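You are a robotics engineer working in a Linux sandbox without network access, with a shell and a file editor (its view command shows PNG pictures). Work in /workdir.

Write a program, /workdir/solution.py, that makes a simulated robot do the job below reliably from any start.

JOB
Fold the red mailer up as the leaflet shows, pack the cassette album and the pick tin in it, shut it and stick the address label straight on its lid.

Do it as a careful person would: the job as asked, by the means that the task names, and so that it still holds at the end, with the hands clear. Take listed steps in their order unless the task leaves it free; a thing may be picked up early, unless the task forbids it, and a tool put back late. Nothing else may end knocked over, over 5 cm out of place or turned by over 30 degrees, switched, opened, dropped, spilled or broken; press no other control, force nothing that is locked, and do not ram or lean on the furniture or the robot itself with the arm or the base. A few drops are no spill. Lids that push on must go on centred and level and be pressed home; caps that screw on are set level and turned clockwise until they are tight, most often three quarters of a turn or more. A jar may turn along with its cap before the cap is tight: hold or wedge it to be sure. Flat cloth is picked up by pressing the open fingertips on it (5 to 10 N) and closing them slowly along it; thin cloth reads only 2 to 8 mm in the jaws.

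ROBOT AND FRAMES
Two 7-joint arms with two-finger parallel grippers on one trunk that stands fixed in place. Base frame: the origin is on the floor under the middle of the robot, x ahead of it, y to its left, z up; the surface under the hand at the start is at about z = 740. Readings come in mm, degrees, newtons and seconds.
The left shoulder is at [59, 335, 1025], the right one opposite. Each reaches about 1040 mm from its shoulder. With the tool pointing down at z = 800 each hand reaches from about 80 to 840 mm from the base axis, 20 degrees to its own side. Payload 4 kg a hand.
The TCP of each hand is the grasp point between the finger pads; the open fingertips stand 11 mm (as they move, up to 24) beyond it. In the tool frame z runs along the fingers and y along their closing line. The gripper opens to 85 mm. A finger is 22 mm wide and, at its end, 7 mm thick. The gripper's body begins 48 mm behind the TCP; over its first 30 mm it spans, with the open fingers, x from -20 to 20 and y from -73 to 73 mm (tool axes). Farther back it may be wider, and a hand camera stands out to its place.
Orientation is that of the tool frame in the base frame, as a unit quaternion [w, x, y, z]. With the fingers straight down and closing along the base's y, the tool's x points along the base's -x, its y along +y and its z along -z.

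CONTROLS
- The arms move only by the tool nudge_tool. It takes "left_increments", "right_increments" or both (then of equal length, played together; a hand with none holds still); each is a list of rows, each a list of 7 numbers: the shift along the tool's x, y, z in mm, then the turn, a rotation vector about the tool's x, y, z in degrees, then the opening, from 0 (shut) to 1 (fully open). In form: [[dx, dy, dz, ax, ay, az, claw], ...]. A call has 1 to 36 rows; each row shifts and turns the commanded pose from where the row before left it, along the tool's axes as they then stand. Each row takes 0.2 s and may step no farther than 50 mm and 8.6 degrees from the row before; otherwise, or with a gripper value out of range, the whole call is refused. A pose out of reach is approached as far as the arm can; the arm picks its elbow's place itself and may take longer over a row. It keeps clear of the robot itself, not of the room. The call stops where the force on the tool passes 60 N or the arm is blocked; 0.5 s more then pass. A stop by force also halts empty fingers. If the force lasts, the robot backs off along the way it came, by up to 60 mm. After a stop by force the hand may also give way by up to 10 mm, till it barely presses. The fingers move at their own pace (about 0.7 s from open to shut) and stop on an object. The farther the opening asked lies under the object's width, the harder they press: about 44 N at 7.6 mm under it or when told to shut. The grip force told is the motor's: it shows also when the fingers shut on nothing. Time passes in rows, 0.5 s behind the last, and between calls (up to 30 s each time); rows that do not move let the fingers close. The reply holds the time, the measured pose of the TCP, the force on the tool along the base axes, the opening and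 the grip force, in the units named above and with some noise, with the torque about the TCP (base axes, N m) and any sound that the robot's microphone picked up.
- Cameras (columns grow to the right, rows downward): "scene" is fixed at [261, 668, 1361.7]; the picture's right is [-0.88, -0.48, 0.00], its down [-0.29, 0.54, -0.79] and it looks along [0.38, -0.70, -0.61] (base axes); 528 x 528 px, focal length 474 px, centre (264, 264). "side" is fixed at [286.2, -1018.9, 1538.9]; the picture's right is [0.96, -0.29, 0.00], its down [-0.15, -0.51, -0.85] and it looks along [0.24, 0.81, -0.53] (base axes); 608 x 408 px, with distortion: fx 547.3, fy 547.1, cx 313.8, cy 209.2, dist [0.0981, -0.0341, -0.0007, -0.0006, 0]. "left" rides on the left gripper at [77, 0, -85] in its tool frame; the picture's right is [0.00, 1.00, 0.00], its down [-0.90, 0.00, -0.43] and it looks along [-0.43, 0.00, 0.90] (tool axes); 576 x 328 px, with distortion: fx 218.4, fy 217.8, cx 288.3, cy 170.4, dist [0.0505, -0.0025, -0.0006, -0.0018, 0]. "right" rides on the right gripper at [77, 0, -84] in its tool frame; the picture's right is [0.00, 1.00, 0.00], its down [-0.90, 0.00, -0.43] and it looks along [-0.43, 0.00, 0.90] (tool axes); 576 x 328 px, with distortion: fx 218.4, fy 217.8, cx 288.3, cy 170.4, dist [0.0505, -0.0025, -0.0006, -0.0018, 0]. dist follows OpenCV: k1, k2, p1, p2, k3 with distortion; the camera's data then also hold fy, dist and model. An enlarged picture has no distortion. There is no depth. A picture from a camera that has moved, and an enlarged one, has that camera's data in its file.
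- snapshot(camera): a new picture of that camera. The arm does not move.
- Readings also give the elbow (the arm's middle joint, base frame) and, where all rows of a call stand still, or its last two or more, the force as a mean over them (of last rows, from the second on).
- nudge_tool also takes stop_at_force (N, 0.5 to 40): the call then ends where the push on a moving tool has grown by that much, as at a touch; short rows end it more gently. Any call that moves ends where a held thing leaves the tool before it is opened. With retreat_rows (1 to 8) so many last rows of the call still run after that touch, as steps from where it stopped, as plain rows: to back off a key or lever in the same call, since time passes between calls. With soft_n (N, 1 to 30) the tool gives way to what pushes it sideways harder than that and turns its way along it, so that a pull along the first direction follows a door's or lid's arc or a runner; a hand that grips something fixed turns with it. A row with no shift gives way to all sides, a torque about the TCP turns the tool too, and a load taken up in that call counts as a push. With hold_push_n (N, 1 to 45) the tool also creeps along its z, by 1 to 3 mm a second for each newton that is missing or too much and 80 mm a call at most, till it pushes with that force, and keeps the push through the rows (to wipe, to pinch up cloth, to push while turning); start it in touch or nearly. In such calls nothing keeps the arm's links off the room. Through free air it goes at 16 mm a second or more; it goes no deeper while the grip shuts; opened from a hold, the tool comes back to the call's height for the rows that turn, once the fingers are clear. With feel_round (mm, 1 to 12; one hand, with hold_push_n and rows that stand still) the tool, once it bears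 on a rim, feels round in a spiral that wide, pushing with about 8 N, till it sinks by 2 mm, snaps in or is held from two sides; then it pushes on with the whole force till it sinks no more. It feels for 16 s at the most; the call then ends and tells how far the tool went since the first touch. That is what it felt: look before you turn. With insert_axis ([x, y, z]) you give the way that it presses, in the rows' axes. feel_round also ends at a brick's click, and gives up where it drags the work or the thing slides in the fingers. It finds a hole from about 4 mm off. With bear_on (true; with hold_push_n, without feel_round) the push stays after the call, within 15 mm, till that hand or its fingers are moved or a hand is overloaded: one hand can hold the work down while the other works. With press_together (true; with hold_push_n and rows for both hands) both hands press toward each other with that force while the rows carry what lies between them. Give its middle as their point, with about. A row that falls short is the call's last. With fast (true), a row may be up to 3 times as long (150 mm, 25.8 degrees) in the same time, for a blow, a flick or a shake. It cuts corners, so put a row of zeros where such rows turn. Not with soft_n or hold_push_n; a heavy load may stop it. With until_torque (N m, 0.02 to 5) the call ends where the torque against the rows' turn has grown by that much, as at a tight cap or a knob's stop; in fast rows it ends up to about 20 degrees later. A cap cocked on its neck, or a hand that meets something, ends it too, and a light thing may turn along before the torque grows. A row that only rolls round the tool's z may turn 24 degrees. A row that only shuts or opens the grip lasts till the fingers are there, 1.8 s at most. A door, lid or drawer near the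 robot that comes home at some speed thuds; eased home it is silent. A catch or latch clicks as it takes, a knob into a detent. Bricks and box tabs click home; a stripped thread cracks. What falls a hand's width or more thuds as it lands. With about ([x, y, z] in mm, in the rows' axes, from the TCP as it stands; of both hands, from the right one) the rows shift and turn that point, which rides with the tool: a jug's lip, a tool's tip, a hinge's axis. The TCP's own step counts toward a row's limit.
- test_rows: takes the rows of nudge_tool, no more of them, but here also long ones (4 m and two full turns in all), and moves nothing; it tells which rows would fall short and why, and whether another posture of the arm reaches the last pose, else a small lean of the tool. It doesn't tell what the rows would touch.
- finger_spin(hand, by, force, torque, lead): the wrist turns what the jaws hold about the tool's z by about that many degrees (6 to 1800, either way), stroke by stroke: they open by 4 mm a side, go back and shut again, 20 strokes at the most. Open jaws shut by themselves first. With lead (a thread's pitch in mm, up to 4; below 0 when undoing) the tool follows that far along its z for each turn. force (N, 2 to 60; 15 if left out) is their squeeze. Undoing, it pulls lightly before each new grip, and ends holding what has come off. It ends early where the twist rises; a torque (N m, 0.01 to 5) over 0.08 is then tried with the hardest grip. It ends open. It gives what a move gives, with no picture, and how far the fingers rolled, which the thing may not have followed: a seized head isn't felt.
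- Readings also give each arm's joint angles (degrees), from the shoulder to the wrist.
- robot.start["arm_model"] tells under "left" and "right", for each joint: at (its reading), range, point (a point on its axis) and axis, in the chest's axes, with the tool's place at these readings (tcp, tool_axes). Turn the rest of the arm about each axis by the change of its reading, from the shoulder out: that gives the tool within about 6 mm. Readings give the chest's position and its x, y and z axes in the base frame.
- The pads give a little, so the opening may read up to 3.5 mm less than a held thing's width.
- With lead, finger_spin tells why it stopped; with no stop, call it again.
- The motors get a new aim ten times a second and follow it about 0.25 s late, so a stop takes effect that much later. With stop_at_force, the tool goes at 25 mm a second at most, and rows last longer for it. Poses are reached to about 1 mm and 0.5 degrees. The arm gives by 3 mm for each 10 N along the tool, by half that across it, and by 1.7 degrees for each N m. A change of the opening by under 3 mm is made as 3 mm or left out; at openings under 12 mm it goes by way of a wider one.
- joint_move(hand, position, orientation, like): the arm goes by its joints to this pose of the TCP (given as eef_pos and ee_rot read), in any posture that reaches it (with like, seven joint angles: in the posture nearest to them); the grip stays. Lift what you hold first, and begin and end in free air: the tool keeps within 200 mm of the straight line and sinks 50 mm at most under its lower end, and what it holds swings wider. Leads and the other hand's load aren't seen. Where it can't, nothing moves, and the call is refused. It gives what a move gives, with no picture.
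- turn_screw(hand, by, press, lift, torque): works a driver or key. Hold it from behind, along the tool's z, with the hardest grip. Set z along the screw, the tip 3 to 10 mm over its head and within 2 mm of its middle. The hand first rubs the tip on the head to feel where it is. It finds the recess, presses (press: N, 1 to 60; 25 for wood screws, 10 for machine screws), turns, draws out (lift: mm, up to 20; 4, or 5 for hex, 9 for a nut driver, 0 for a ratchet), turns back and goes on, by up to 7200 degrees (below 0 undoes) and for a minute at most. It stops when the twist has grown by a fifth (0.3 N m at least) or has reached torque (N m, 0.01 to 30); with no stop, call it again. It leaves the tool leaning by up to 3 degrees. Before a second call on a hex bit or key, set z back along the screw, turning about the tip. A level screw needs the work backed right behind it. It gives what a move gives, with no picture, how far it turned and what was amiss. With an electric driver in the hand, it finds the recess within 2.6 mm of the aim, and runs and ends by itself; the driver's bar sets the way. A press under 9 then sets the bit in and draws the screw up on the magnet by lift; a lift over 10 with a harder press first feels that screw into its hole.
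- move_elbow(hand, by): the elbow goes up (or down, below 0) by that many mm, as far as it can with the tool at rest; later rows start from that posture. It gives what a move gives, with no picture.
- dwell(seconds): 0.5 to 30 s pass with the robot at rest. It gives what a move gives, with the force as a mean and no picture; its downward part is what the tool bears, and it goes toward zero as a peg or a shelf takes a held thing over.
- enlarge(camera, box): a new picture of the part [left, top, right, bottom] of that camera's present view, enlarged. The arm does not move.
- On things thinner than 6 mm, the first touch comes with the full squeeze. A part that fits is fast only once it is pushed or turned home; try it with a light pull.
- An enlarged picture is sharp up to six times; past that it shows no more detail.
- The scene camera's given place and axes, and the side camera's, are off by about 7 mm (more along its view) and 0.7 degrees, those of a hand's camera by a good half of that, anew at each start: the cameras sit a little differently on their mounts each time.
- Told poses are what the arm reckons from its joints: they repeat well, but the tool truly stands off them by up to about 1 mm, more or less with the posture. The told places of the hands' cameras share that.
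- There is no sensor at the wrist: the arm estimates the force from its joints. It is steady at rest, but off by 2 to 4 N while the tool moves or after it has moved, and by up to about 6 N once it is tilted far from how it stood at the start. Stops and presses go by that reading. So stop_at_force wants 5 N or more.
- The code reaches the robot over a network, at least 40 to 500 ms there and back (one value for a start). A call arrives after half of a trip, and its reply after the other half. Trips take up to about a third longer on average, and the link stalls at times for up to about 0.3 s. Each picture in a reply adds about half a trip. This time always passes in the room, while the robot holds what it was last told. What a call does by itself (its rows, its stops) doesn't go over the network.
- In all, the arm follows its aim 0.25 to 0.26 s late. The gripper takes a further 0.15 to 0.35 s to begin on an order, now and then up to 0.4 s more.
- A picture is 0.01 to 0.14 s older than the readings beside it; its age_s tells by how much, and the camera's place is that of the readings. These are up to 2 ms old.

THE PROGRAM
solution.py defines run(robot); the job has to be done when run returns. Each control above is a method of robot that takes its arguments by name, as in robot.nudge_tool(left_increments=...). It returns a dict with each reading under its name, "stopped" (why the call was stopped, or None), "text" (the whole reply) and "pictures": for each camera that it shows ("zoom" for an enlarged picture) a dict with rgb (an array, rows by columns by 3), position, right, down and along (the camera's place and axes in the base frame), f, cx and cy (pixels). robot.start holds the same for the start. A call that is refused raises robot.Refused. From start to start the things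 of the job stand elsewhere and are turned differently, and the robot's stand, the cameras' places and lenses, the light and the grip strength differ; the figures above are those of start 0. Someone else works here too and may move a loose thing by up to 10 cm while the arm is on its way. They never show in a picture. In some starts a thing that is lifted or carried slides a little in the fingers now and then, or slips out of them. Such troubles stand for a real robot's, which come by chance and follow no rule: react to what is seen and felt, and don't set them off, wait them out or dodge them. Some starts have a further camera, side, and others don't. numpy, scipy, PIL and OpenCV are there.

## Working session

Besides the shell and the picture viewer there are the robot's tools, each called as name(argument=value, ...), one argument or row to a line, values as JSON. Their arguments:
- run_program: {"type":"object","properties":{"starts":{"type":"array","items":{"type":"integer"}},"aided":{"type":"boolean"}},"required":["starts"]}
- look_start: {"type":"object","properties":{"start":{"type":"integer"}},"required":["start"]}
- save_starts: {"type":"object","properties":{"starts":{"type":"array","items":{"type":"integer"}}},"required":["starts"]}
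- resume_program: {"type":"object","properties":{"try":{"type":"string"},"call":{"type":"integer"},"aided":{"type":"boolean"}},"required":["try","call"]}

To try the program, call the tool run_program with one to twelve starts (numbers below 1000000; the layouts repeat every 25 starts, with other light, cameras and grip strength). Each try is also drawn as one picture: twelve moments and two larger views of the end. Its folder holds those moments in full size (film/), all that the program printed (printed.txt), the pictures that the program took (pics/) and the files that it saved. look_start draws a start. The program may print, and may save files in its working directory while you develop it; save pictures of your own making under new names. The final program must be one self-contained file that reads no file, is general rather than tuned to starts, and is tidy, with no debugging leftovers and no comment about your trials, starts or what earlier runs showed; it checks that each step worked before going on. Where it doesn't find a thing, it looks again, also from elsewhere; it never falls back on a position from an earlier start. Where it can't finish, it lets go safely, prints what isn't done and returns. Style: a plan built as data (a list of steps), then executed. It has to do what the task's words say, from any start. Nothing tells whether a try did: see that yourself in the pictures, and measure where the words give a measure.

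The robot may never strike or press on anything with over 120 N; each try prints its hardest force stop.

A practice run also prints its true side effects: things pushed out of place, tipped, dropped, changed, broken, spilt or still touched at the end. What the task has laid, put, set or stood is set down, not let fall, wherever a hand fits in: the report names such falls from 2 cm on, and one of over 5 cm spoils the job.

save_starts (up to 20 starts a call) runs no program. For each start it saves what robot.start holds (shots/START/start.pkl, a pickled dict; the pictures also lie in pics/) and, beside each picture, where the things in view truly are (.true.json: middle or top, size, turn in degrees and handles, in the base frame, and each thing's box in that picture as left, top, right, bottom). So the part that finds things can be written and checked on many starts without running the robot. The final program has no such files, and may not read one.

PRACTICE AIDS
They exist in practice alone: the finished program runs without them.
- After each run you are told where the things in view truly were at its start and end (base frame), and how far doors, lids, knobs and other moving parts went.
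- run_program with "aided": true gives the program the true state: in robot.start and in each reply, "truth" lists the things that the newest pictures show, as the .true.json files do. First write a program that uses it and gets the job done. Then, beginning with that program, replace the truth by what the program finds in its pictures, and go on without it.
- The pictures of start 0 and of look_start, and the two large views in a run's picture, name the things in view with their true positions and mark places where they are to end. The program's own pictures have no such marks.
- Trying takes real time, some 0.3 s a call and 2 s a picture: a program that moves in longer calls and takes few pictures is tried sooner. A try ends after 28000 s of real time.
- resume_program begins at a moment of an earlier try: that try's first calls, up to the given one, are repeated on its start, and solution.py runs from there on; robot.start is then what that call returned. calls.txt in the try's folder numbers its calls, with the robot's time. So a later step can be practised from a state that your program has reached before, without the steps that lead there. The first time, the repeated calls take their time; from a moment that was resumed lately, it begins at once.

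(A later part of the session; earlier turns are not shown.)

```bash
cd /workdir; cat ex.py
```

```text
import sys;sys.path[:0]=['/workdir','/workdir/tools']
from lib import *
import geo
EDGE=[-20]
def rocked(al,p,R=np.eye(3)):
    Q=rot(Y,-al);e=np.array([EDGE[0],0,0.]);return e+Q@(p-e),Q@R
def fork(al,th,lid,w,gap,out=0):
    R,t=geo.frames(dict(BW=th,L=lid,LLW=w))['LLW']
    return (*rocked(al,R@[170,92+out,1.5]+t,R@aim(-Y,X)),gap)
def face(name,uv,**ang):
    R,t=geo.frames(ang)[name];return R@[*uv,0]+t,R[:,2]
def poke(R,name,uv,**ang):
    p,n=face(name,uv,**ang);return (touch(R,p,n),R)
def pin(g,h,uv,R,depth=10):
    g.go(h,[touch(R,[*uv,15],-Z)],R);g.go(h,[touch(R,[*uv,3-depth],-Z)],R,mm=4)

import ik
def begin(g,h,path):
    """joint move to the first pose of a path, in a posture that suits the whole path"""
    ps=[g.P(*p) for p in path]
    sc,q,q1=ik.best(h,ps,np.array(g.r[h+'_joint angles']))
    g.jump(h,*ps[0][:2],like=[float(v) for v in q]);print('   posture',h,round(sc),q.round().astype(int).tolist(),np.array(g.r[h+'_joint angles']).round().astype(int).tolist())
def drag(g,to,yaw=0,u=5,v=40,depth=8):
    RL,RR=hand('left',32),hand('right',32);zp=touch(RL,[0,0,3],-Z)[2]
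    g.look()
    g.move(left=[g.P([u,v,15],RL)],right=[g.P([u,-v,15],RR)])
    g.move(left=[g.P([u,v,zp-depth],RL)],right=[g.P([u,-v,zp-depth],RR)],mm=4)
    g.c=np.array([*to,740.]);g.M=rot(Z,yaw)
    g.move(left=[g.P([u,v,zp-depth],RL)],right=[g.P([u,-v,zp-depth],RR)],mm=4,deg=1);g.st('drag')
    g.move(left=[g.P([u,v,15],RL)],right=[g.P([u,-v,15],RR)],mm=5);g.look()
ONE=np.array([[0,0,0],[0,7,0],[0,13,-6.5]],float)
def roll(h,o,ridge,u,out,gap=None,az=0,r=30):
    s=SIDE[h];n=h[0].upper()
    R=rot(Z,s*az)@hand(h,out)
    inward=-s*R[:,1]
    ang={n+'OW':o,n+'WT':ridge*.52,n+'IW':ridge*.48}
    pts=ONE*[1,-s,1]@R.T
    if o+ridge<90-out:
        p=face(n+'IW',(u,s*196),**ang)[0]+R[:,2]*20-inward*13
    else:
        p,nn=face(n+'IW',(u,s*(146+r)),**ang);p=p-nn*max(pts@nn)
    if gap is None:
        w,nw=face(n+'OW',(u,s*120),**ang);gap=(p-w)@nw/(inward@nw)
    return (p-inward*gap/2,R,gap)

def txt(g,h='right'): print('   ',g.r[h+'_finger_gap'],g.r[h+'_finger_force'],[l for l in g.r['text'].split('\n') if not l.startswith(('left','right','chest','time'))])
def clamp(g,h='left',du=0):
    s=SIDE[h];RS=hand(h,62,0,90);tp=np.array([54,s*72,3+11*np.sin(np.radians(62))])
    path=[(tp+[6,s*100,60],RS,60),(tp+[6,s*85,6],RS,60),(tp+[6,0,6],RS,60)]+[(tp+[du+(6-du)*a/60,0,5],RS,a) for a in(45,35,25,15,8,0,0,0)]+[(tp+[du,0,-7],RS,0)]
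    begin(g,h,path)
    g.go(h,path[:1]*3);g.go(h,path[1:3],mm=15);g.go(h,path[3:],mm=4);g.st('clamp',h);g.look()
def ears(g,h,fw=84,bw=90,top=162,hold=10):
    s=SIDE[h];n=h[0].upper();RE=hand(h,40)
    fe=lambda a:poke(RE,n+'FE',(-70,s*117),**{'FW':fw,n+'FE':a})
    be=lambda a:poke(RE,n+'BE',(70,s*117),**{'BW':bw,n+'BE':a})
    begin(g,h,[([-100,s*140,80],RE,0),fe(-30),fe(140),be(-30),be(140)])
    g.go(h,[([-100,s*125,30],RE,0)])
    g.go(h,[fe(a) for a in np.linspace(-30,top,17)],mm=10);g.st('ear',h)
    g.note(g.robot.dwell(seconds=hold))
    g.go(h,[fe(a) for a in range(130,49,-20)]+[([-30,s*165,30],RE),([95,s*165,30],RE)])
    g.go(h,[be(a) for a in np.linspace(-30,top,17)],mm=10);g.st('ear',h)
    g.note(g.robot.dwell(seconds=hold))
    g.go(h,[be(a) for a in range(130,49,-20)]+[([20,s*170,80],RE)]);g.st('off',h)
def nudge(g,h):
    s=SIDE[h];RR=hand(h,0,25)
    wall=lambda a:poke(RR,'FW',(-54-35,s*30),FW=a)
    g.go(h,[([-100,s*120,110],RR,0),([-100,s*40,90],RR),wall(55)])
    g.go(h,[wall(a) for a in(70,80,90,94)],mm=5)
    g.go(h,[wall(55),([-100,s*40,90],RR),([-80,s*180,110],hand(h,20),40)]);g.st('fw',h)

def front(g):
    RL=hand('left',35);RR=hand('right',0,25)
    def wall(a):
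        if a>=65: return poke(RR,'FW',(-54-35,-18),FW=a)
        return (face('FW',(-104,-18),FW=a)[0]+RR@[11,0,18],RR)
    path=[([-125,-18,90],RR),([-125,-18,-22],RR)]+[wall(a) for a in range(0,161,10)]
    begin(g,'right',path)
    pin(g,'left',(15,20),RL,14);g.look()
    g.go('right',path[1:2]);g.go('right',path[2:],mm=8);g.st('top',['left','right'])
    g.note(g.robot.dwell(seconds=25))
    g.go('right',[wall(a) for a in range(130,49,-20)]+[([-110,-40,90],RR)]);g.st('off')
    g.go('left',[[15,22,20],[15,90,120]],RL);g.look()
def back(g,top=38):
    EDGE[0]=484-g.c[0]
    def rock(a,u=-45,tilt=None,dz=0):
        R=hand('right',0,a+3 if tilt is None else tilt);return (rocked(a,np.array([u,0,3.]))[0]-11*R[:,0]+[0,0,dz],R)
    lead=lambda th,gap:fork(0,th,-8*min(1,th/45),np.interp(th,[45,140],[15,-8]),gap)
    p,R,_=fork(top,0,0,15,60,60)
    begin(g,'left',[(p+[0,0,40],R,60),fork(top,0,0,15,60)]+[lead(a,6) for a in range(45,156,10)])
    g.go('right',[rock(0,dz=80),rock(0,dz=5)])
    g.go('right',[rock(a) for a in np.linspace(0,top,6)],mm=3,deg=3);g.st('rock','right')
    g.go('left',[fork(top,0,0,15,60,60),fork(top,0,0,15,60)],mm=15)
    g.go('left',[fork(top,0,0,15,a) for a in(45,30,15,8,2,2,2)]);g.st('fork','left');txt(g,'left')
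    p,R=rock(top);g.go('right',[(p-R[:,2]*15,R),rock(top,2,top,12),rock(top,2,top,1)],mm=10)
    A=np.linspace(0,1,9)
    g.move(left=[g.P(*fork(top*(1-a),50*a,-8*a,15,6)) for a in A],right=[g.P(*rock(top*(1-a),2,top-8*a)) for a in A]+[g.P(*rock(0,2,top-8,-12))],mm=4,deg=4)
    g.st('pin',['left','right']);g.look()
    g.go('left',[lead(a,6) for a in range(55,111,5)],mm=15,deg=5)
    g.go('left',[lead(110,1)]*4);g.st('110',['left','right'])
    p,R=rock(0,2,top-8);RB=hand('right',20,-20)
    g.go('right',[(p+[0,0,4],R),(p+[-20,0,70],R),([-30,-190,110],hand('right',20,10)),([90,-190,110],RB),([90,-20,110],RB)])
    g.go('left',[lead(a,1) for a in range(115,141,5)],mm=15,deg=5);g.st('140','left')
    wall=lambda a:poke(RB,'BW',(54+38,-10),BW=a)
    g.go('right',[wall(100),wall(120)])
    g.move(right=[g.P(*wall(a)) for a in(132,140,150,160)],left=[g.P(*lead(a,gp)) for a,gp in((140,1),(146,6),(150,8),(153,8))],mm=4,deg=3);g.st('top',['left','right'])
    g.zoom('side',g.c+[0,0,40],170)
    g.note(g.robot.dwell(seconds=25))
    g.move(right=[g.P(*wall(a)) for a in(150,140,140,140,140)],left=[g.P(*lead(a,gp)) for a,gp in((150,8),(144,6),(144,1),(144,1),(144,1))],mm=4,deg=3)
    g.go('right',[wall(110),([90,-20,110],RB),([90,-200,110],RB)])
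    g.go('left',[lead(a,1) for a in range(135,89,-5)],mm=15,deg=5)
    g.go('left',[fork(0,88,-4,0,a) for a in(6,15,30,40)]+[fork(0,88,-4,0,40,70)]);g.st('off');g.look()
def unclamp(g,h='left'):
    s=SIDE[h];RS=hand(h,62,0,90);tp=np.array([54,s*72,3+11*np.sin(np.radians(62))])
    p,R=g.pose(h);g.move(**{h:[(p+[0,0,5],R,a) for a in(0,10,20,30,30)]})
    g.go(h,[(tp+[0,0,8],RS,30),(tp+[0,s*85,8],RS,30),(tp+[0,s*110,80],RS,30)],mm=15);g.st('unclamp',h)
def holdwall(g,h,u=-10,z=25):
    s=SIDE[h];R=hand(h)
    g.go(h,[([u,s*85.2,80],R,30)]*2+[([u,s*85.2,z],R,30)],mm=15)
    g.go(h,[([u,s*85.2,z],R,a) for a in(20,14,8,0,0,0)]+[([u,s*85.2,z-4],R,0)]);g.st('hold',h);txt(g,h)
def side(g,h,edge=484):
    s=SIDE[h];u=-10
    u0=edge-g.c[0]-20
    A=[roll(h,a,.92*a,u0+(u-u0)*np.clip((a-15)/40,0,1),38,40,15*(1-np.clip((a-15)/40,0,1))) for a in range(0,66,5)]
    B=[roll(h,o,rd,u,out,gp,r=34) for o,rd,out,gp in((72,70,38,44),(80,80,38,44),(87,90,38,44))]
    C=[roll(h,o,rd,u,out,gp,r=34) for o,rd,out,gp in((88,105,32,None),(88,120,24,None),(88,135,16,None),(89,150,9,None))]
    R=hand(h);W=lambda gap,z,o=90:([u,s*(o-max(gap,9.5)/2),z],R,gap)
    D=[W(30,20),W(33,12),W(33,6)]
    p,R0,gp=A[0]
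    pre=[(p+[-10,s*45,110],R0,gp),(p+[-10,s*45,-5],R0,gp),(p+[0,0,-5],R0,gp)]
    begin(g,h,pre+A+B+C+D)
    g.go(h,pre)
    g.go(h,A[:7],mm=8);g.st('30',h);g.go(h,A[7:],mm=8);g.st('65',h)
    g.go(h,B,mm=5,deg=3);g.st('B',h)
    g.go(h,C,mm=5,deg=3);g.st('C',h)
    g.go(h,D,mm=3,deg=3);g.st('D',h)
    g.go(h,[W(a,6) for a in(28,24,20,16,12,7,3,0,0,0)]);g.st('pinch',h);txt(g,h)
    g.go(h,[W(14,6),W(20,6),W(24,6,93),W(24,70,93)]+[([u,s*82,70],R,0)]*3);g.st('out',h)
    g.go(h,[([u,s*82,56],R,0),([u,s*82,40],R,0)],mm=3);g.st('press',h)
    g.go(h,[([u,s*82,100],R,0)]);g.st('done',h)
def W(tip,R,gap): return at(tip,R,gap)
def beginw(g,h,ps):
    sc,q,q1=ik.best(h,ps,np.array(g.r[h+'_joint angles']))
    g.jump(h,*ps[0][:2],like=[float(v) for v in q]);print('   posture',h,round(sc),q.round().astype(int).tolist())
def thing(g,n):
    t=g.T[n];print('   ',n,t['centre'],t['yaw'],t['tilt'],t['size']);return np.array(t['centre']),t['yaw']
def pack(g,name,w,zin,zg=3):
    h='left';c,yaw=thing(g,name)
    yaw=(yaw+180)%180   # long axis toward +y
    R0=rot(Z,yaw-180)@DOWN; R1=g.M@rot(Z,-90)@DOWN
    p=W([*c[:2],740+zg],R0,w)[0]
    q=g.P([0,0,zin+zg],rot(Z,-90)@DOWN,w)[0]
    hi=lambda p,z:np.array([*p[:2],z])
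    beginw(g,h,[(hi(p,900),R0),(p,R0),(hi(q,840),R1),(q,R1)])
    g.move(left=[(hi(p,900),R0,85)]*2+[(p+[0,0,30],R0,85)]);g.move(left=[(p,R0,85)],mm=8)
    g.move(left=[(p,R0,a) for a in(w+6,w,w-4,w-8,w-8,w-8)]);txt(g,h)
    via=g.P([-20,200,80],rot(Z,-90)@DOWN,w)[0]
    g.move(left=[(p+[0,0,10],R0),(hi(p,via[2]),R0),(via,R1),(hi(q,via[2]),R1)],mm=15);thing(g,name);g.st('over',h)
    g.move(left=[(q+[0,0,10],R1)],mm=8);g.move(left=[(q,R1)],mm=3);thing(g,name);g.st('in',h)
    g.move(left=[(q,R1,w+a) for a in(0,5,5,5)]+[(q+[0,0,50],R1),(q+[-10,0,130],R1)],mm=12);thing(g,name);g.st('out',h)
def lidpose(a,p,R=np.eye(3),bw=85,name='L',**k):
    Q,t=geo.frames(dict(BW=bw,L=a,**k))[name];return Q@np.asarray(p,float)+t,Q@R
def tophold(g,h,a0=-15,v=0,a1=0):
    s=SIDE[h]
    Rl=aim(-X,s*Y)   # in the flat blank: pointing along -u, camera outward
    P=lambda a,u,gap:(*lidpose(a,[u,v,1.5],Rl),gap)
    R=hand(h,0,0,-90)
    p=lidpose(a0,[195,v,1.5])[0]
    path=[([p[0]+10,v+s*100,250],R,85),([p[0]+10,v,230],R,85),(p+[10,0,12],R,85),P(a1,195,70),P(a1,195,0)]
    begin(g,h,path)
    g.go(h,path[1:4],mm=15);g.go(h,[P(a1,195,a) for a in(55,40,25,12,0,0,0)]);g.st('tophold',h);txt(g,h)
def wing(g,h,top=165,hold=5):
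    s=SIDE[h];n=h[0].upper()+'LW'
    R=hand(h,55,15)
    def w(a):
        Q,t=geo.frames({'BW':85,'L':0,n:a})[n]
        return (touch(R,Q@[165,s*107,0]+t,Q[:,2]),R,0)
    path=[([90,s*200,160],R,0)]+[w(a) for a in np.linspace(-30,top,16)]
    begin(g,h,path)
    g.go(h,path[:1]*3+path[1:],mm=10);g.note(g.robot.snapshot(camera=h));g.st('wing',h)
    g.note(g.robot.dwell(seconds=hold))
    g.go(h,[w(a) for a in range(140,49,-20)]+[([10,s*200,160],R)]);g.note(g.robot.snapshot(camera=h));g.st('off',h)
def topoff(g,h):
    p,R=g.pose(h);s=SIDE[h]
    g.move(**{h:[(p,R,a) for a in(10,25,40)]+[(p+[0,0,90],R,40),(p+[-30,s*220,90],R,40)]})
LU=58.5  # lid plane when upright
def lidhold(g,h):
    s=SIDE[h];R=hand(h,68,0,90)
    path=[([85,s*200,190],R,85),([85,s*150,135],R,85),([85,s*56,100],R,85),([LU+15,s*56,100],R,40),([LU,s*56,100],R,12)]
    begin(g,h,path+[([10,s*120,110],R,45)])
    g.go(h,path[:1]*3+path[1:3],mm=15);g.go(h,path[3:]+[([LU,s*56,100],R,0)]*4,mm=5);g.st('lidhold',h);txt(g,h)
def wingpath(h,gap=44):
    s=SIDE[h];R=hand(h,68,0,90);out=[]
    for a in np.linspace(-25,130,14):
        c,n=cs(a);r=30
        p=np.array([LU-r*n+1.5*c,s*(77+r*c+1.5*n),103])
        off=np.interp(a,[60,100],[9,0])   # contact passes from the finger's back to its pad edge
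        out.append((p+[off+gap/2,s*4*n,0],R,gap))
    return out,R
def wing2(g,h,hold=3,start=True):
    s=SIDE[h];path,R=wingpath(h)
    pre=[(path[0][0]+[0,s*90,80],R,44),(path[0][0]+[0,s*40,16],R,44)]
    if start: begin(g,h,pre+path);g.go(h,pre[:1]*3)
    g.go(h,pre[1:]+path,mm=8);g.note(g.robot.snapshot(camera=h));g.st('wing',h)
    g.go(h,[([LU+4-a/2,s*48,100],R,a) for a in(32,24,16,8)]+[([LU-1.5,s*48,100],R,0)]*3,mm=5);g.note(g.robot.snapshot(camera=h));g.st('flat',h);txt(g,h)
def lidoff(g,h,gap=44):
    s=SIDE[h];R=hand(h,68,0,90)
    g.go(h,[([LU+4-a/2,s*48,100],R,a) for a in(12,24,36,gap)]+[([LU+4-gap/2,s*140,135],R,gap)],mm=8)
def flap(g,h,top=165,hold=5):
    s=SIDE[h];R=hand(h,35,15)
    def w(a):
        Q,t=geo.frames({'BW':90,'TF':a})['TF']
        return (touch(R,Q@[209+33,s*10,0]+t+[LU-54,0,0],Q[:,2]),R,0)
    path=[([110,s*140,200],R,0)]+[w(a) for a in np.linspace(-30,top,16)]
    g.go(h,[([20,s*170,170],R,0)]+path[:2]);g.go(h,path[2:],mm=10);g.note(g.robot.snapshot(camera=h));g.st('flap',h)
    g.note(g.robot.dwell(seconds=hold))
    g.go(h,[w(a) for a in range(140,49,-20)]+[([0,s*150,220],R)]);g.note(g.robot.snapshot(camera=h));g.st('off',h)
def lidgrip(h,a,gap,out=0):
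    s=SIDE[h];Q=rot(Y,a);e=np.array([LU,0,52.5]);R=hand(h,68,0,90)
    return (e+Q@(np.array([0,s*32,96.])-R[:,2]*out),Q@R,gap)
def lidhold(g,h):
    path=[lidgrip(h,33,70,130),lidgrip(h,33,70)]+[lidgrip(h,a,gp) for a,gp in((30,50),(22,30),(12,16),(0,8))]
    begin(g,h,path+[([10,SIDE[h]*120,110],hand(h,68,0,90),45)])
    g.go(h,path[:1]*3+path[1:2],mm=15);g.go(h,path[2:]+[lidgrip(h,0,0)]*4,mm=6,deg=4);g.st('lidhold',h);txt(g,h)
def ridge(g,h,u=-15,depth=10):
    s=SIDE[h];R=hand(h,15,0,90)
    p=np.array([u,s*92,54-1.5])
    begin(g,h,[(p+[0,s*60,100],R,0),(p,R,0)])
    g.go(h,[(p+[0,s*60,100],R,0)]*2+[(p+[0,0,15],R,0)]);g.go(h,[(p-[0,0,depth],R,0)],mm=4);g.st('ridge',h)
def flap2(g,h,hold=15,gap=44,v=5):
    s=SIDE[h];R=hand(h,25,0,90);path=[];zf=156.5
    for a in np.linspace(-25,130,14):
        c,n=cs(a);r=33
        off=np.interp(a,[60,100],[9,0])
        path.append(([LU-r*n+1.5*c+off+gap/2,s*v,zf+r*c+1.5*n+4.6*n],R,gap))
    g.go(h,[([LU+60,s*150,200],R,gap),(np.array(path[0][0])+[0,s*20,30],R,gap)]+path[:1]);g.go(h,path[1:],mm=8);g.st('flap',h)
    g.go(h,[([LU+4-a/2,s*v,124],R,a) for a in(32,24,16,8)]+[([LU-1.5,s*v,124],R,0)]*3,mm=5);g.note(g.robot.snapshot(camera=h));g.st('flat',h);txt(g,h)
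    g.note(g.robot.dwell(seconds=hold))
    g.go(h,[([LU+4-a/2,s*v,124],R,a) for a in(12,24,36,gap)]+[([LU+4-gap/2,s*(v+30),190],R,gap),([LU+4-gap/2,s*150,200],R,gap)],mm=8);g.note(g.robot.snapshot(camera=h));g.st('off',h)
def wing3(g,h,top=155,hold=5,start=True):
    s=SIDE[h];R=hand(h,68,0,90)@rot(Z,0);n=h[0].upper()+'LW'
    R=rot(Z,s*20)@R
    def w(a):
        Q,t=geo.frames({'BW':90,n:a})[n]
        return (touch(R,Q@[158,s*107,0]+t+[LU-54,0,0],Q[:,2]),R,0)
    path=[(w(-30)[0]+[0,s*90,70],R,0)]+[w(a) for a in np.linspace(-30,top,16)]
    if start: begin(g,h,path+[([LU,s*48,100],hand(h,68,0,90),0)])
    g.go(h,path[:1]*4+path[1:],mm=10);g.note(g.robot.snapshot(camera=h));g.st('wing',h)
    g.note(g.robot.dwell(seconds=hold))
    g.go(h,[w(a) for a in range(130,49,-20)]+[([25,s*125,115],R)]);g.st('off',h)
def wingflat(g,h):
    s=SIDE[h];R=hand(h,68,0,90)
    P=lambda sv,gap:([LU+5-gap/2,s*sv,100+(sv-48)*.2],R,gap)
    g.go(h,[P(110,34)]*3+[P(80,34),P(52,34)],mm=8);g.st('in',h)
    g.go(h,[P(48,a) for a in(28,22,16,8)]+[([LU-1.5,s*48,100],R,0)]*3,mm=5);g.st('flat',h);txt(g,h)
def shut(g,h):
    s=SIDE[h];R=hand(h,20,0);RG=hand(h,20,28)
    def lid(a,r=75):
        Q,t=geo.frames({'BW':91,'L':a})['L'];return (touch(R,Q@[105+r,s*15,0]+t,Q[:,2]),R,0)
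    def guide(a,th,r):
        Q,t=geo.frames({'BW':86,'L':a,'TF':th})['TF'];return (touch(RG,Q@[209+r,s*25,0]+t,Q[:,2]),RG,0)
    def S(t): g.note(g.robot.snapshot(camera=h));g.st(t,h)
    g.go(h,[([110,s*140,190],R,0),([110,s*15,170],R),lid(-30)])
    g.go(h,[lid(a) for a in range(-15,61,5)],mm=10);S('60')
    g.go(h,[lid(40),lid(25),([0,s*20,175],R,0),([-50,s*25,165],RG,0)],mm=15);S('up')
    g.go(h,[guide(40,45,30),guide(42,75,30)],mm=6);S('touch')
    g.go(h,[guide(46,90,28),guide(52,102,26),guide(60,106,24)],mm=3);S('60')
    g.go(h,[guide(68,106,20),guide(76,103,17)],mm=3);S('76')
    g.go(h,[(guide(76,103,17)[0]+[-12,0,0],RG),([-75,s*25,110],RG)],mm=4);S('free')
    g.go(h,[([-30,s*15,110],R),lid(65,85)]);g.go(h,[lid(a,85) for a in(75,85,92,95)],mm=3);S('home')
    g.note(g.robot.dwell(seconds=10))
    g.go(h,[lid(70,85),([0,s*100,150],R,0)],mm=6);S('off')
def astride(h,phi,th,r=26,gap=None,v=10,side=15):
    s=SIDE[h];ln=max(0,45-phi) if phi>15 else 30
    H=np.array([np.interp(phi,[70,95],[53,57]),52.5])
    d=lambda a:np.array([-np.cos(np.radians(a)),np.sin(np.radians(a))])
    C=H+104*d(phi);c=np.array(cs(ln));n=d(phi+90)
    P1=C+r*d(phi-th)+1.5*d(phi-th+90)
    g0=max((1.5+(C-P1)@n)/(c@n),(C-P1)@c+2)
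    P2=P1+g0*c;gap=gap or g0
    R=rot(Y,-ln)@hand(h,side,0,90);m=P2-c*gap/2
    return (np.array([m[0],-s*v,m[1]])-rot(Y,-ln)@(-Z)*11*np.sin(np.radians(side)),R,gap)
def shut2(g,h):
    s=SIDE[h]
    def S(t): g.note(g.robot.snapshot(camera=h));g.st(t,h);txt(g,h)
    A=lambda *a,**k:astride(h,*a,**k)
    p,R,_=A(95,90,30)
    pre=[(p+[4,s*120,70],R,40),(p+[4,0,45],R,40),(p+[4,0,0],R,40)]
    begin(g,h,pre+[A(45,106),A(17,104)])
    g.go(h,pre[:1]*2+pre[1:2]);g.go(h,pre[2:]+[A(93,102,29)],mm=6);S('fold')
    g.go(h,[A(a,106) for a in range(85,44,-5)],mm=5);S('45')
    g.go(h,[A(a,107) for a in range(40,24,-5)],mm=4);S('25')
    g.go(h,[A(21,107),A(17,104)],mm=3);S('17')
    g.go(h,[A(17,104,gap=a) for a in(42,50,58,64)]);S('open')
    g.go(h,[A(a,104,gap=64) for a in(10,4,0,-4)],mm=3);S('home')
    g.note(g.robot.dwell(seconds=10))
    p,R,_=A(17,104,gap=64)
    g.go(h,[A(17,104,gap=64),(p+[0,s*50,80],R,64)],mm=6);S('off')
def ang(g,n): return g.T['red mailer '+n]['now']
def shut3(g,h,v=10,r=25):
    s=SIDE[h];R=hand(h,20,0);RG=hand(h,20,28)
    def lid(a,r=75):
        Q,t=geo.frames({'BW':91,'L':a})['L'];return (touch(R,Q@[105+r,v,0]+t,Q[:,2]),R,0)
    def guide(a,th,r=r):
        Q,t=geo.frames({'BW':87,'L':a,'TF':th})['TF'];return (touch(RG,Q@[209+r,v,0]+t,Q[:,2]),RG,0)
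    def S(t): g.note(g.robot.snapshot(camera=h));g.st(t,h)
    g.go(h,[([110,s*140,190],R,0),([110,v,170],R),lid(-30)])
    g.go(h,[lid(a) for a in range(-15,71,5)],mm=10);S('70')
    g.go(h,[lid(50),lid(30),([0,v,175],R,0),([-60,v,165],RG,0)],mm=15);S('up')
    a0=ang(g,'lid')
    g.go(h,[guide(a0,45),guide(a0,65)],mm=6);S('touch')
    g.go(h,[guide(a0+3,85),guide(a0+8,100),guide(55,108),guide(62,110)],mm=3);S('62')
    g.go(h,[guide(70,110),guide(78,106)],mm=3);S('78')
    g.go(h,[(guide(78,106)[0]+[-12,0,2],RG),([-75,v,110],RG)],mm=4);S('free')
    g.go(h,[([-30,v,110],R),lid(65,85)]);g.go(h,[lid(a,85) for a in(75,85,92,95)],mm=3);S('home')
    g.note(g.robot.dwell(seconds=25))
    g.go(h,[lid(70,85),([0,s*100,150],R,0)],mm=6);S('off')
def guide(h,a,th,r,v=0,bw=87):
    RG=hand(h,20,np.interp(a,[10,70],[0,28]))
    Q,t=geo.frames({'BW':bw,'L':a,'TF':th})['TF'];return (touch(RG,Q@[209+r,v,0]+t,Q[:,2]),RG,0)
def flap4(g,h,top=112,r=25):
    s=SIDE[h]
    path=[([20,s*170,190],hand(h,20),0),([110,s*120,220],hand(h,20),0)]+[guide(h,4,a,np.interp(a,[0,80,90],[36,36,r]),bw=85) for a in np.linspace(-30,top,16)]
    begin(g,h,path+[guide(h,78,108,25)])
    g.go(h,path[:3]);g.go(h,path[3:],mm=8);g.note(g.robot.snapshot(camera=h));g.st('flap',h)
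def shut4(g,h,top=112,r=25):
    s=SIDE[h];R=hand(h,20,0)
    def S(t): g.note(g.robot.snapshot(camera=h));g.st(t,h)
    def lid(a,r=75):
        Q,t=geo.frames({'BW':88,'L':a})['L'];return (touch(R,Q@[105+r,0,0]+t,Q[:,2]),R,0)
    g.go(h,[guide(h,a,top,r) for a in range(8,41,4)],mm=8);S('40')
    g.go(h,[guide(h,a,top,r) for a in range(44,65,4)],mm=8);S('64')
    g.go(h,[guide(h,70,top,r),guide(h,76,top-2,r),guide(h,80,top-8,r)],mm=3);S('80')
    p,RG,_=guide(h,80,top-8,r)
    g.go(h,[(p+[-8,0,0],RG),(p+[-16,0,2],RG),([-80,0,110],RG)],mm=4);S('free')
    g.go(h,[([-30,0,110],R),lid(65,85)]);g.go(h,[lid(a,85) for a in(75,85,92,96)],mm=3);S('home')
    g.note(g.robot.dwell(seconds=25))
    g.go(h,[lid(70,85),([0,s*100,150],R,0)],mm=6);S('off')
def guide(h,a,th,r,v=0,bw=87):
    RG=hand(h,20,np.interp(a,[10,70],[0,28]))
    Q,t=geo.frames({'BW':bw,'L':a,'TF':th})['TF'];n=Q[:,2]
    e=np.interp(bw+a+th,[150,190],[-1,1])*11*-RG[:,0]
    return (touch(RG,Q@[209+r,v,0]+t-(e-n*(e@n)),n),RG,0)
def flap4(g,h,top=118,r=32):
    s=SIDE[h]
    path=[([20,s*170,190],hand(h,20),0),([110,s*120,220],hand(h,20),0)]+[guide(h,4,a,r,bw=85) for a in np.linspace(-30,top,16)]
    begin(g,h,path+[guide(h,78,108,25)])
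    g.go(h,path[:3]);g.go(h,path[3:],mm=8);g.note(g.robot.snapshot(camera=h));g.st('flap',h)
def shut4(g,h,top=118,r=32):
    s=SIDE[h];R=hand(h,20,0)
    def S(t): g.note(g.robot.snapshot(camera=h));g.st(t,h)
    def lid(a,r=75):
        Q,t=geo.frames({'BW':88,'L':a})['L'];return (touch(R,Q@[105+r,0,0]+t,Q[:,2]),R,0)
    g.go(h,[guide(h,a,top,r) for a in range(8,41,4)],mm=8);S('40')
    g.go(h,[guide(h,a,top,r) for a in range(44,65,4)],mm=8);S('64')
    g.go(h,[guide(h,70,top,r),guide(h,75,top-2,r)],mm=3);S('75')
    p,RG,_=guide(h,75,top-2,r)
    g.go(h,[(p+[-8,0,-1],RG),(p+[-18,0,2],RG),([-80,0,110],RG)],mm=4);S('free')
    g.go(h,[([-30,0,110],R),lid(65,85)]);g.go(h,[lid(a,85) for a in(75,85,92,96)],mm=3);S('home')
    g.note(g.robot.dwell(seconds=25))
    g.go(h,[lid(70,85),([0,s*100,150],R,0)],mm=6);S('off')
HINGE=np.array([LU,0,52.5])
def onlid(a,p,R):
    Q=rot(Y,-a);return HINGE+Q@np.asarray(p,float),Q@R
def pinch(h,a,sv,gap,du=-1.5,r=66):
    s=SIDE[h];return (*onlid(a,[du,s*sv,r+(sv-52)*.27],hand(h,75,0,90)),gap)
def wingflat(g,h):
    P=lambda sv,gap:pinch(h,0,sv,gap,5-gap/2)
    g.go(h,[P(110,34)]*3+[P(80,34),P(54,34)],mm=8);g.st('in',h)
    g.go(h,[P(52,a) for a in(28,22,16,8)]+[pinch(h,0,52,0)]*3,mm=5);g.st('flat',h);txt(g,h)
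def guide(h,a,th,r,v=0):
    RG=hand(h,20,np.interp(a,[0,65],[0,28]))
    Q=rot(Y,-a-th);n=Q@-X;p=onlid(a,[0,v,104],np.eye(3))[0]+Q@[1.5,0,r]
    e=np.interp(90+a+th,[150,190],[-1,1])*11*-RG[:,0]
    return (touch(RG,p-(e-n*(e@n)),n),RG,0)
def flap5(g,h,top=118,r=28):
    s=SIDE[h]
    path=[([20,s*170,190],hand(h,20),0),([110,s*120,220],hand(h,20),0)]+[guide(h,0,a,r) for a in np.linspace(-30,top,16)]
    begin(g,h,path+[guide(h,72,top,r)])
    g.go(h,path[:3]);g.go(h,path[3:],mm=8);g.note(g.robot.snapshot(camera=h));g.st('flap',h)
def shut5(g,top=118,r=28):
    H=['left','right']
    def S(t): g.note(g.robot.snapshot(camera='right'));g.st(t,H)
    def both(A,**k): g.move(left=[g.P(*pinch('left',a,52,0)) for a in A],right=[g.P(*guide('right',a,top,r)) for a in A],**k)
    both(range(4,41,4),mm=8);S('40')
    both(range(44,61,4),mm=8);S('60');g.q('left')
    both((64,68,72),mm=4);S('72');g.zoom('side',g.c+[0,0,50],110)
    p,RG,_=guide('right',72,top,r)
    g.go('right',[(p+[-10,0,4],RG),(p+[-22,0,10],RG),([-80,-30,110],RG)],mm=4);S('free')
    R=hand('right',15,0,90);p=np.array([-15,-92,52.5])
    g.go('right',[(p+[-20,-30,70],R,0),(p+[0,0,15],R,0)]);g.go('right',[(p-[0,0,10],R,0)],mm=4);S('pin')
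    g.go('left',[pinch('left',72,52,12,-3)]*3);S('loose')
    g.go('left',[pinch('left',72,a,12,-3) for a in(66,80,100)],mm=5);S('out')
    R=hand('left',20)
    def lid(a,r=85): return (touch(R,onlid(a,[1.5,10,r],R)[0],rot(Y,-a)@-X),R,0)
    g.go('left',[pinch('left',72,130,0),([-25,120,150],R,0),([-25,10,140],R,0),lid(60)]);g.go('left',[lid(a) for a in(70,80,88,92)],mm=3);S('home')
    g.note(g.robot.dwell(seconds=25))
    g.go('left',[lid(70),([0,100,150],R,0)],mm=6);S('off')
    p,Rl=g.pose('right');g.move(right=[(p+[0,0,12],Rl),(p+[0,-50,100],Rl)],mm=8);g.note(g.robot.dwell(seconds=20));S('end')
def shut6(g):
    H=['left','right']
    def S(t,c='right'): g.note(g.robot.snapshot(camera=c));g.st(t,H)
    R=hand('right',20)
    def lid(a,r=85): return (touch(R,onlid(a,[1.5,-10,r],R)[0],rot(Y,-a)@-X),R,0)
    g.go('right',[([-40,-10,125],R,0),lid(60)]);g.go('right',[lid(73)],mm=4);S('on')
    g.go('left',[pinch('left',72,52,12,-3)]*3);S('loose')
    g.go('left',[pinch('left',72,a,12,-3) for a in(66,80,100)],mm=5);S('out')
    g.go('right',[lid(a) for a in(80,88,91)],mm=3);S('home')
    g.go('left',[pinch('left',60,200,0)]);S('away','left')
    g.note(g.robot.dwell(seconds=25))
    g.go('right',[lid(80)],mm=2);S('80','left')
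    g.go('right',[lid(60),([0,-100,150],R,0)],mm=6);S('off','left')
    g.note(g.robot.dwell(seconds=30));S('end','left')
def lab(g):
    t=g.T['address label'];print('    label',{k:v for k,v in t.items() if k not in('name','box')},'gap',g.r['right_finger_gap'])
def flat(az,tilt):
    """pointing toward az, tilt below level, jaws closing up/down, camera to the right"""
    R=aim(X,-Y);return rot(Z,az)@rot(Y,tilt)@R
def lab(g,tag=''):
    t=g.T['address label'];f=g.T.get('label feeder',{});print(tag,'label',t['centre'],t['yaw'],t['tilt'],t['foot_top_z'],'feeder',f.get('centre'),'gap',g.r['right_finger_gap'],'F',g.r['right_ft_force'],'T',g.r['right_wrist_torque'],g.r['stopped'])
def peel(g,c,az,A=75,tip=(-21,-32,-1)):
    h='right';M=rot(Z,az);tip=np.array(tip,float)
    P=lambda p,gap,t=8:at(c+M@p,flat(az+A,t),gap)
    d=rot(Z,A)@X
    path=[P(tip-d*50+[0,0,150],30),P(tip-d*50+[0,0,8],30),P(tip,30)]
    up=[P(tip+[0,y,z],0,t) for y,z,t in((0,4,18),(2,10,28),(6,20,35),(13,35,35),(22,52,35),(33,70,35),(45,95,35),(45,115,30))]
    beginw(g,h,path+up)
    g.move(right=path[:1]*3+path[1:2],mm=20);g.move(right=path[2:3],mm=8);lab(g,'open')
    g.move(right=[P(tip,a) for a in(20,12,6,0,0,0)]);g.note(g.robot.snapshot(camera='left'));lab(g,'grip')
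    for p in up:
        g.move(right=[p],mm=4,deg=4);g.note(g.robot.snapshot(camera='left'));lab(g,'')
def labelpose(t,dz=0,gap=0,A=75,tip=(-21,-32,0),tt=None,back=0):
    Q=rot(X,-t);e=np.array([0,45,0.]);p=e+Q@(np.array(tip,float)-e)
    R=rot(X,-(t if tt is None else tt))@flat(A,0)
    return (p+[3,0,52+dz]-rot(Z,A)@X*back,R,gap)
def stick(g):
    H=['left','right'];RL=hand('left',12,0,0)
    def S(t): g.note(g.robot.snapshot(camera='left'));lab(g,t);g.st('',H)
    g.go('right',[labelpose(15,70)],mm=20);g.go('right',[labelpose(15,25)],mm=8);S('over')
    g.go('right',[labelpose(15,8)],mm=3);S('8')
    g.go('right',[labelpose(12,1,tt=20)],mm=3);S('1')
    g.go('left',[([3,60,130],RL,0)]*2+[([3,36,65],RL,0)]);g.go('left',[([3,36,48],RL,0)],mm=3);S('dab')
    g.go('right',[labelpose(8.5,1,tt=24)],mm=3);S('low')
    g.go('left',[([3,10,48],RL,0)],mm=3);S('wipe')
    g.go('right',[labelpose(9.5,1,12,tt=24)]*4);S('open')
    g.go('right',[labelpose(9.5,1,12,tt=24,back=b) for b in(8,16,30)],mm=3);S('back')
    g.go('right',[labelpose(9.5,40,12,tt=24,back=100)]);S('away')
    g.go('left',[([3,-40,48],RL,0)],mm=3);S('wipe')
    g.go('left',[([3,-40,70],RL,0),([0,0,170],hand('left',0),85)]);S('end')
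```

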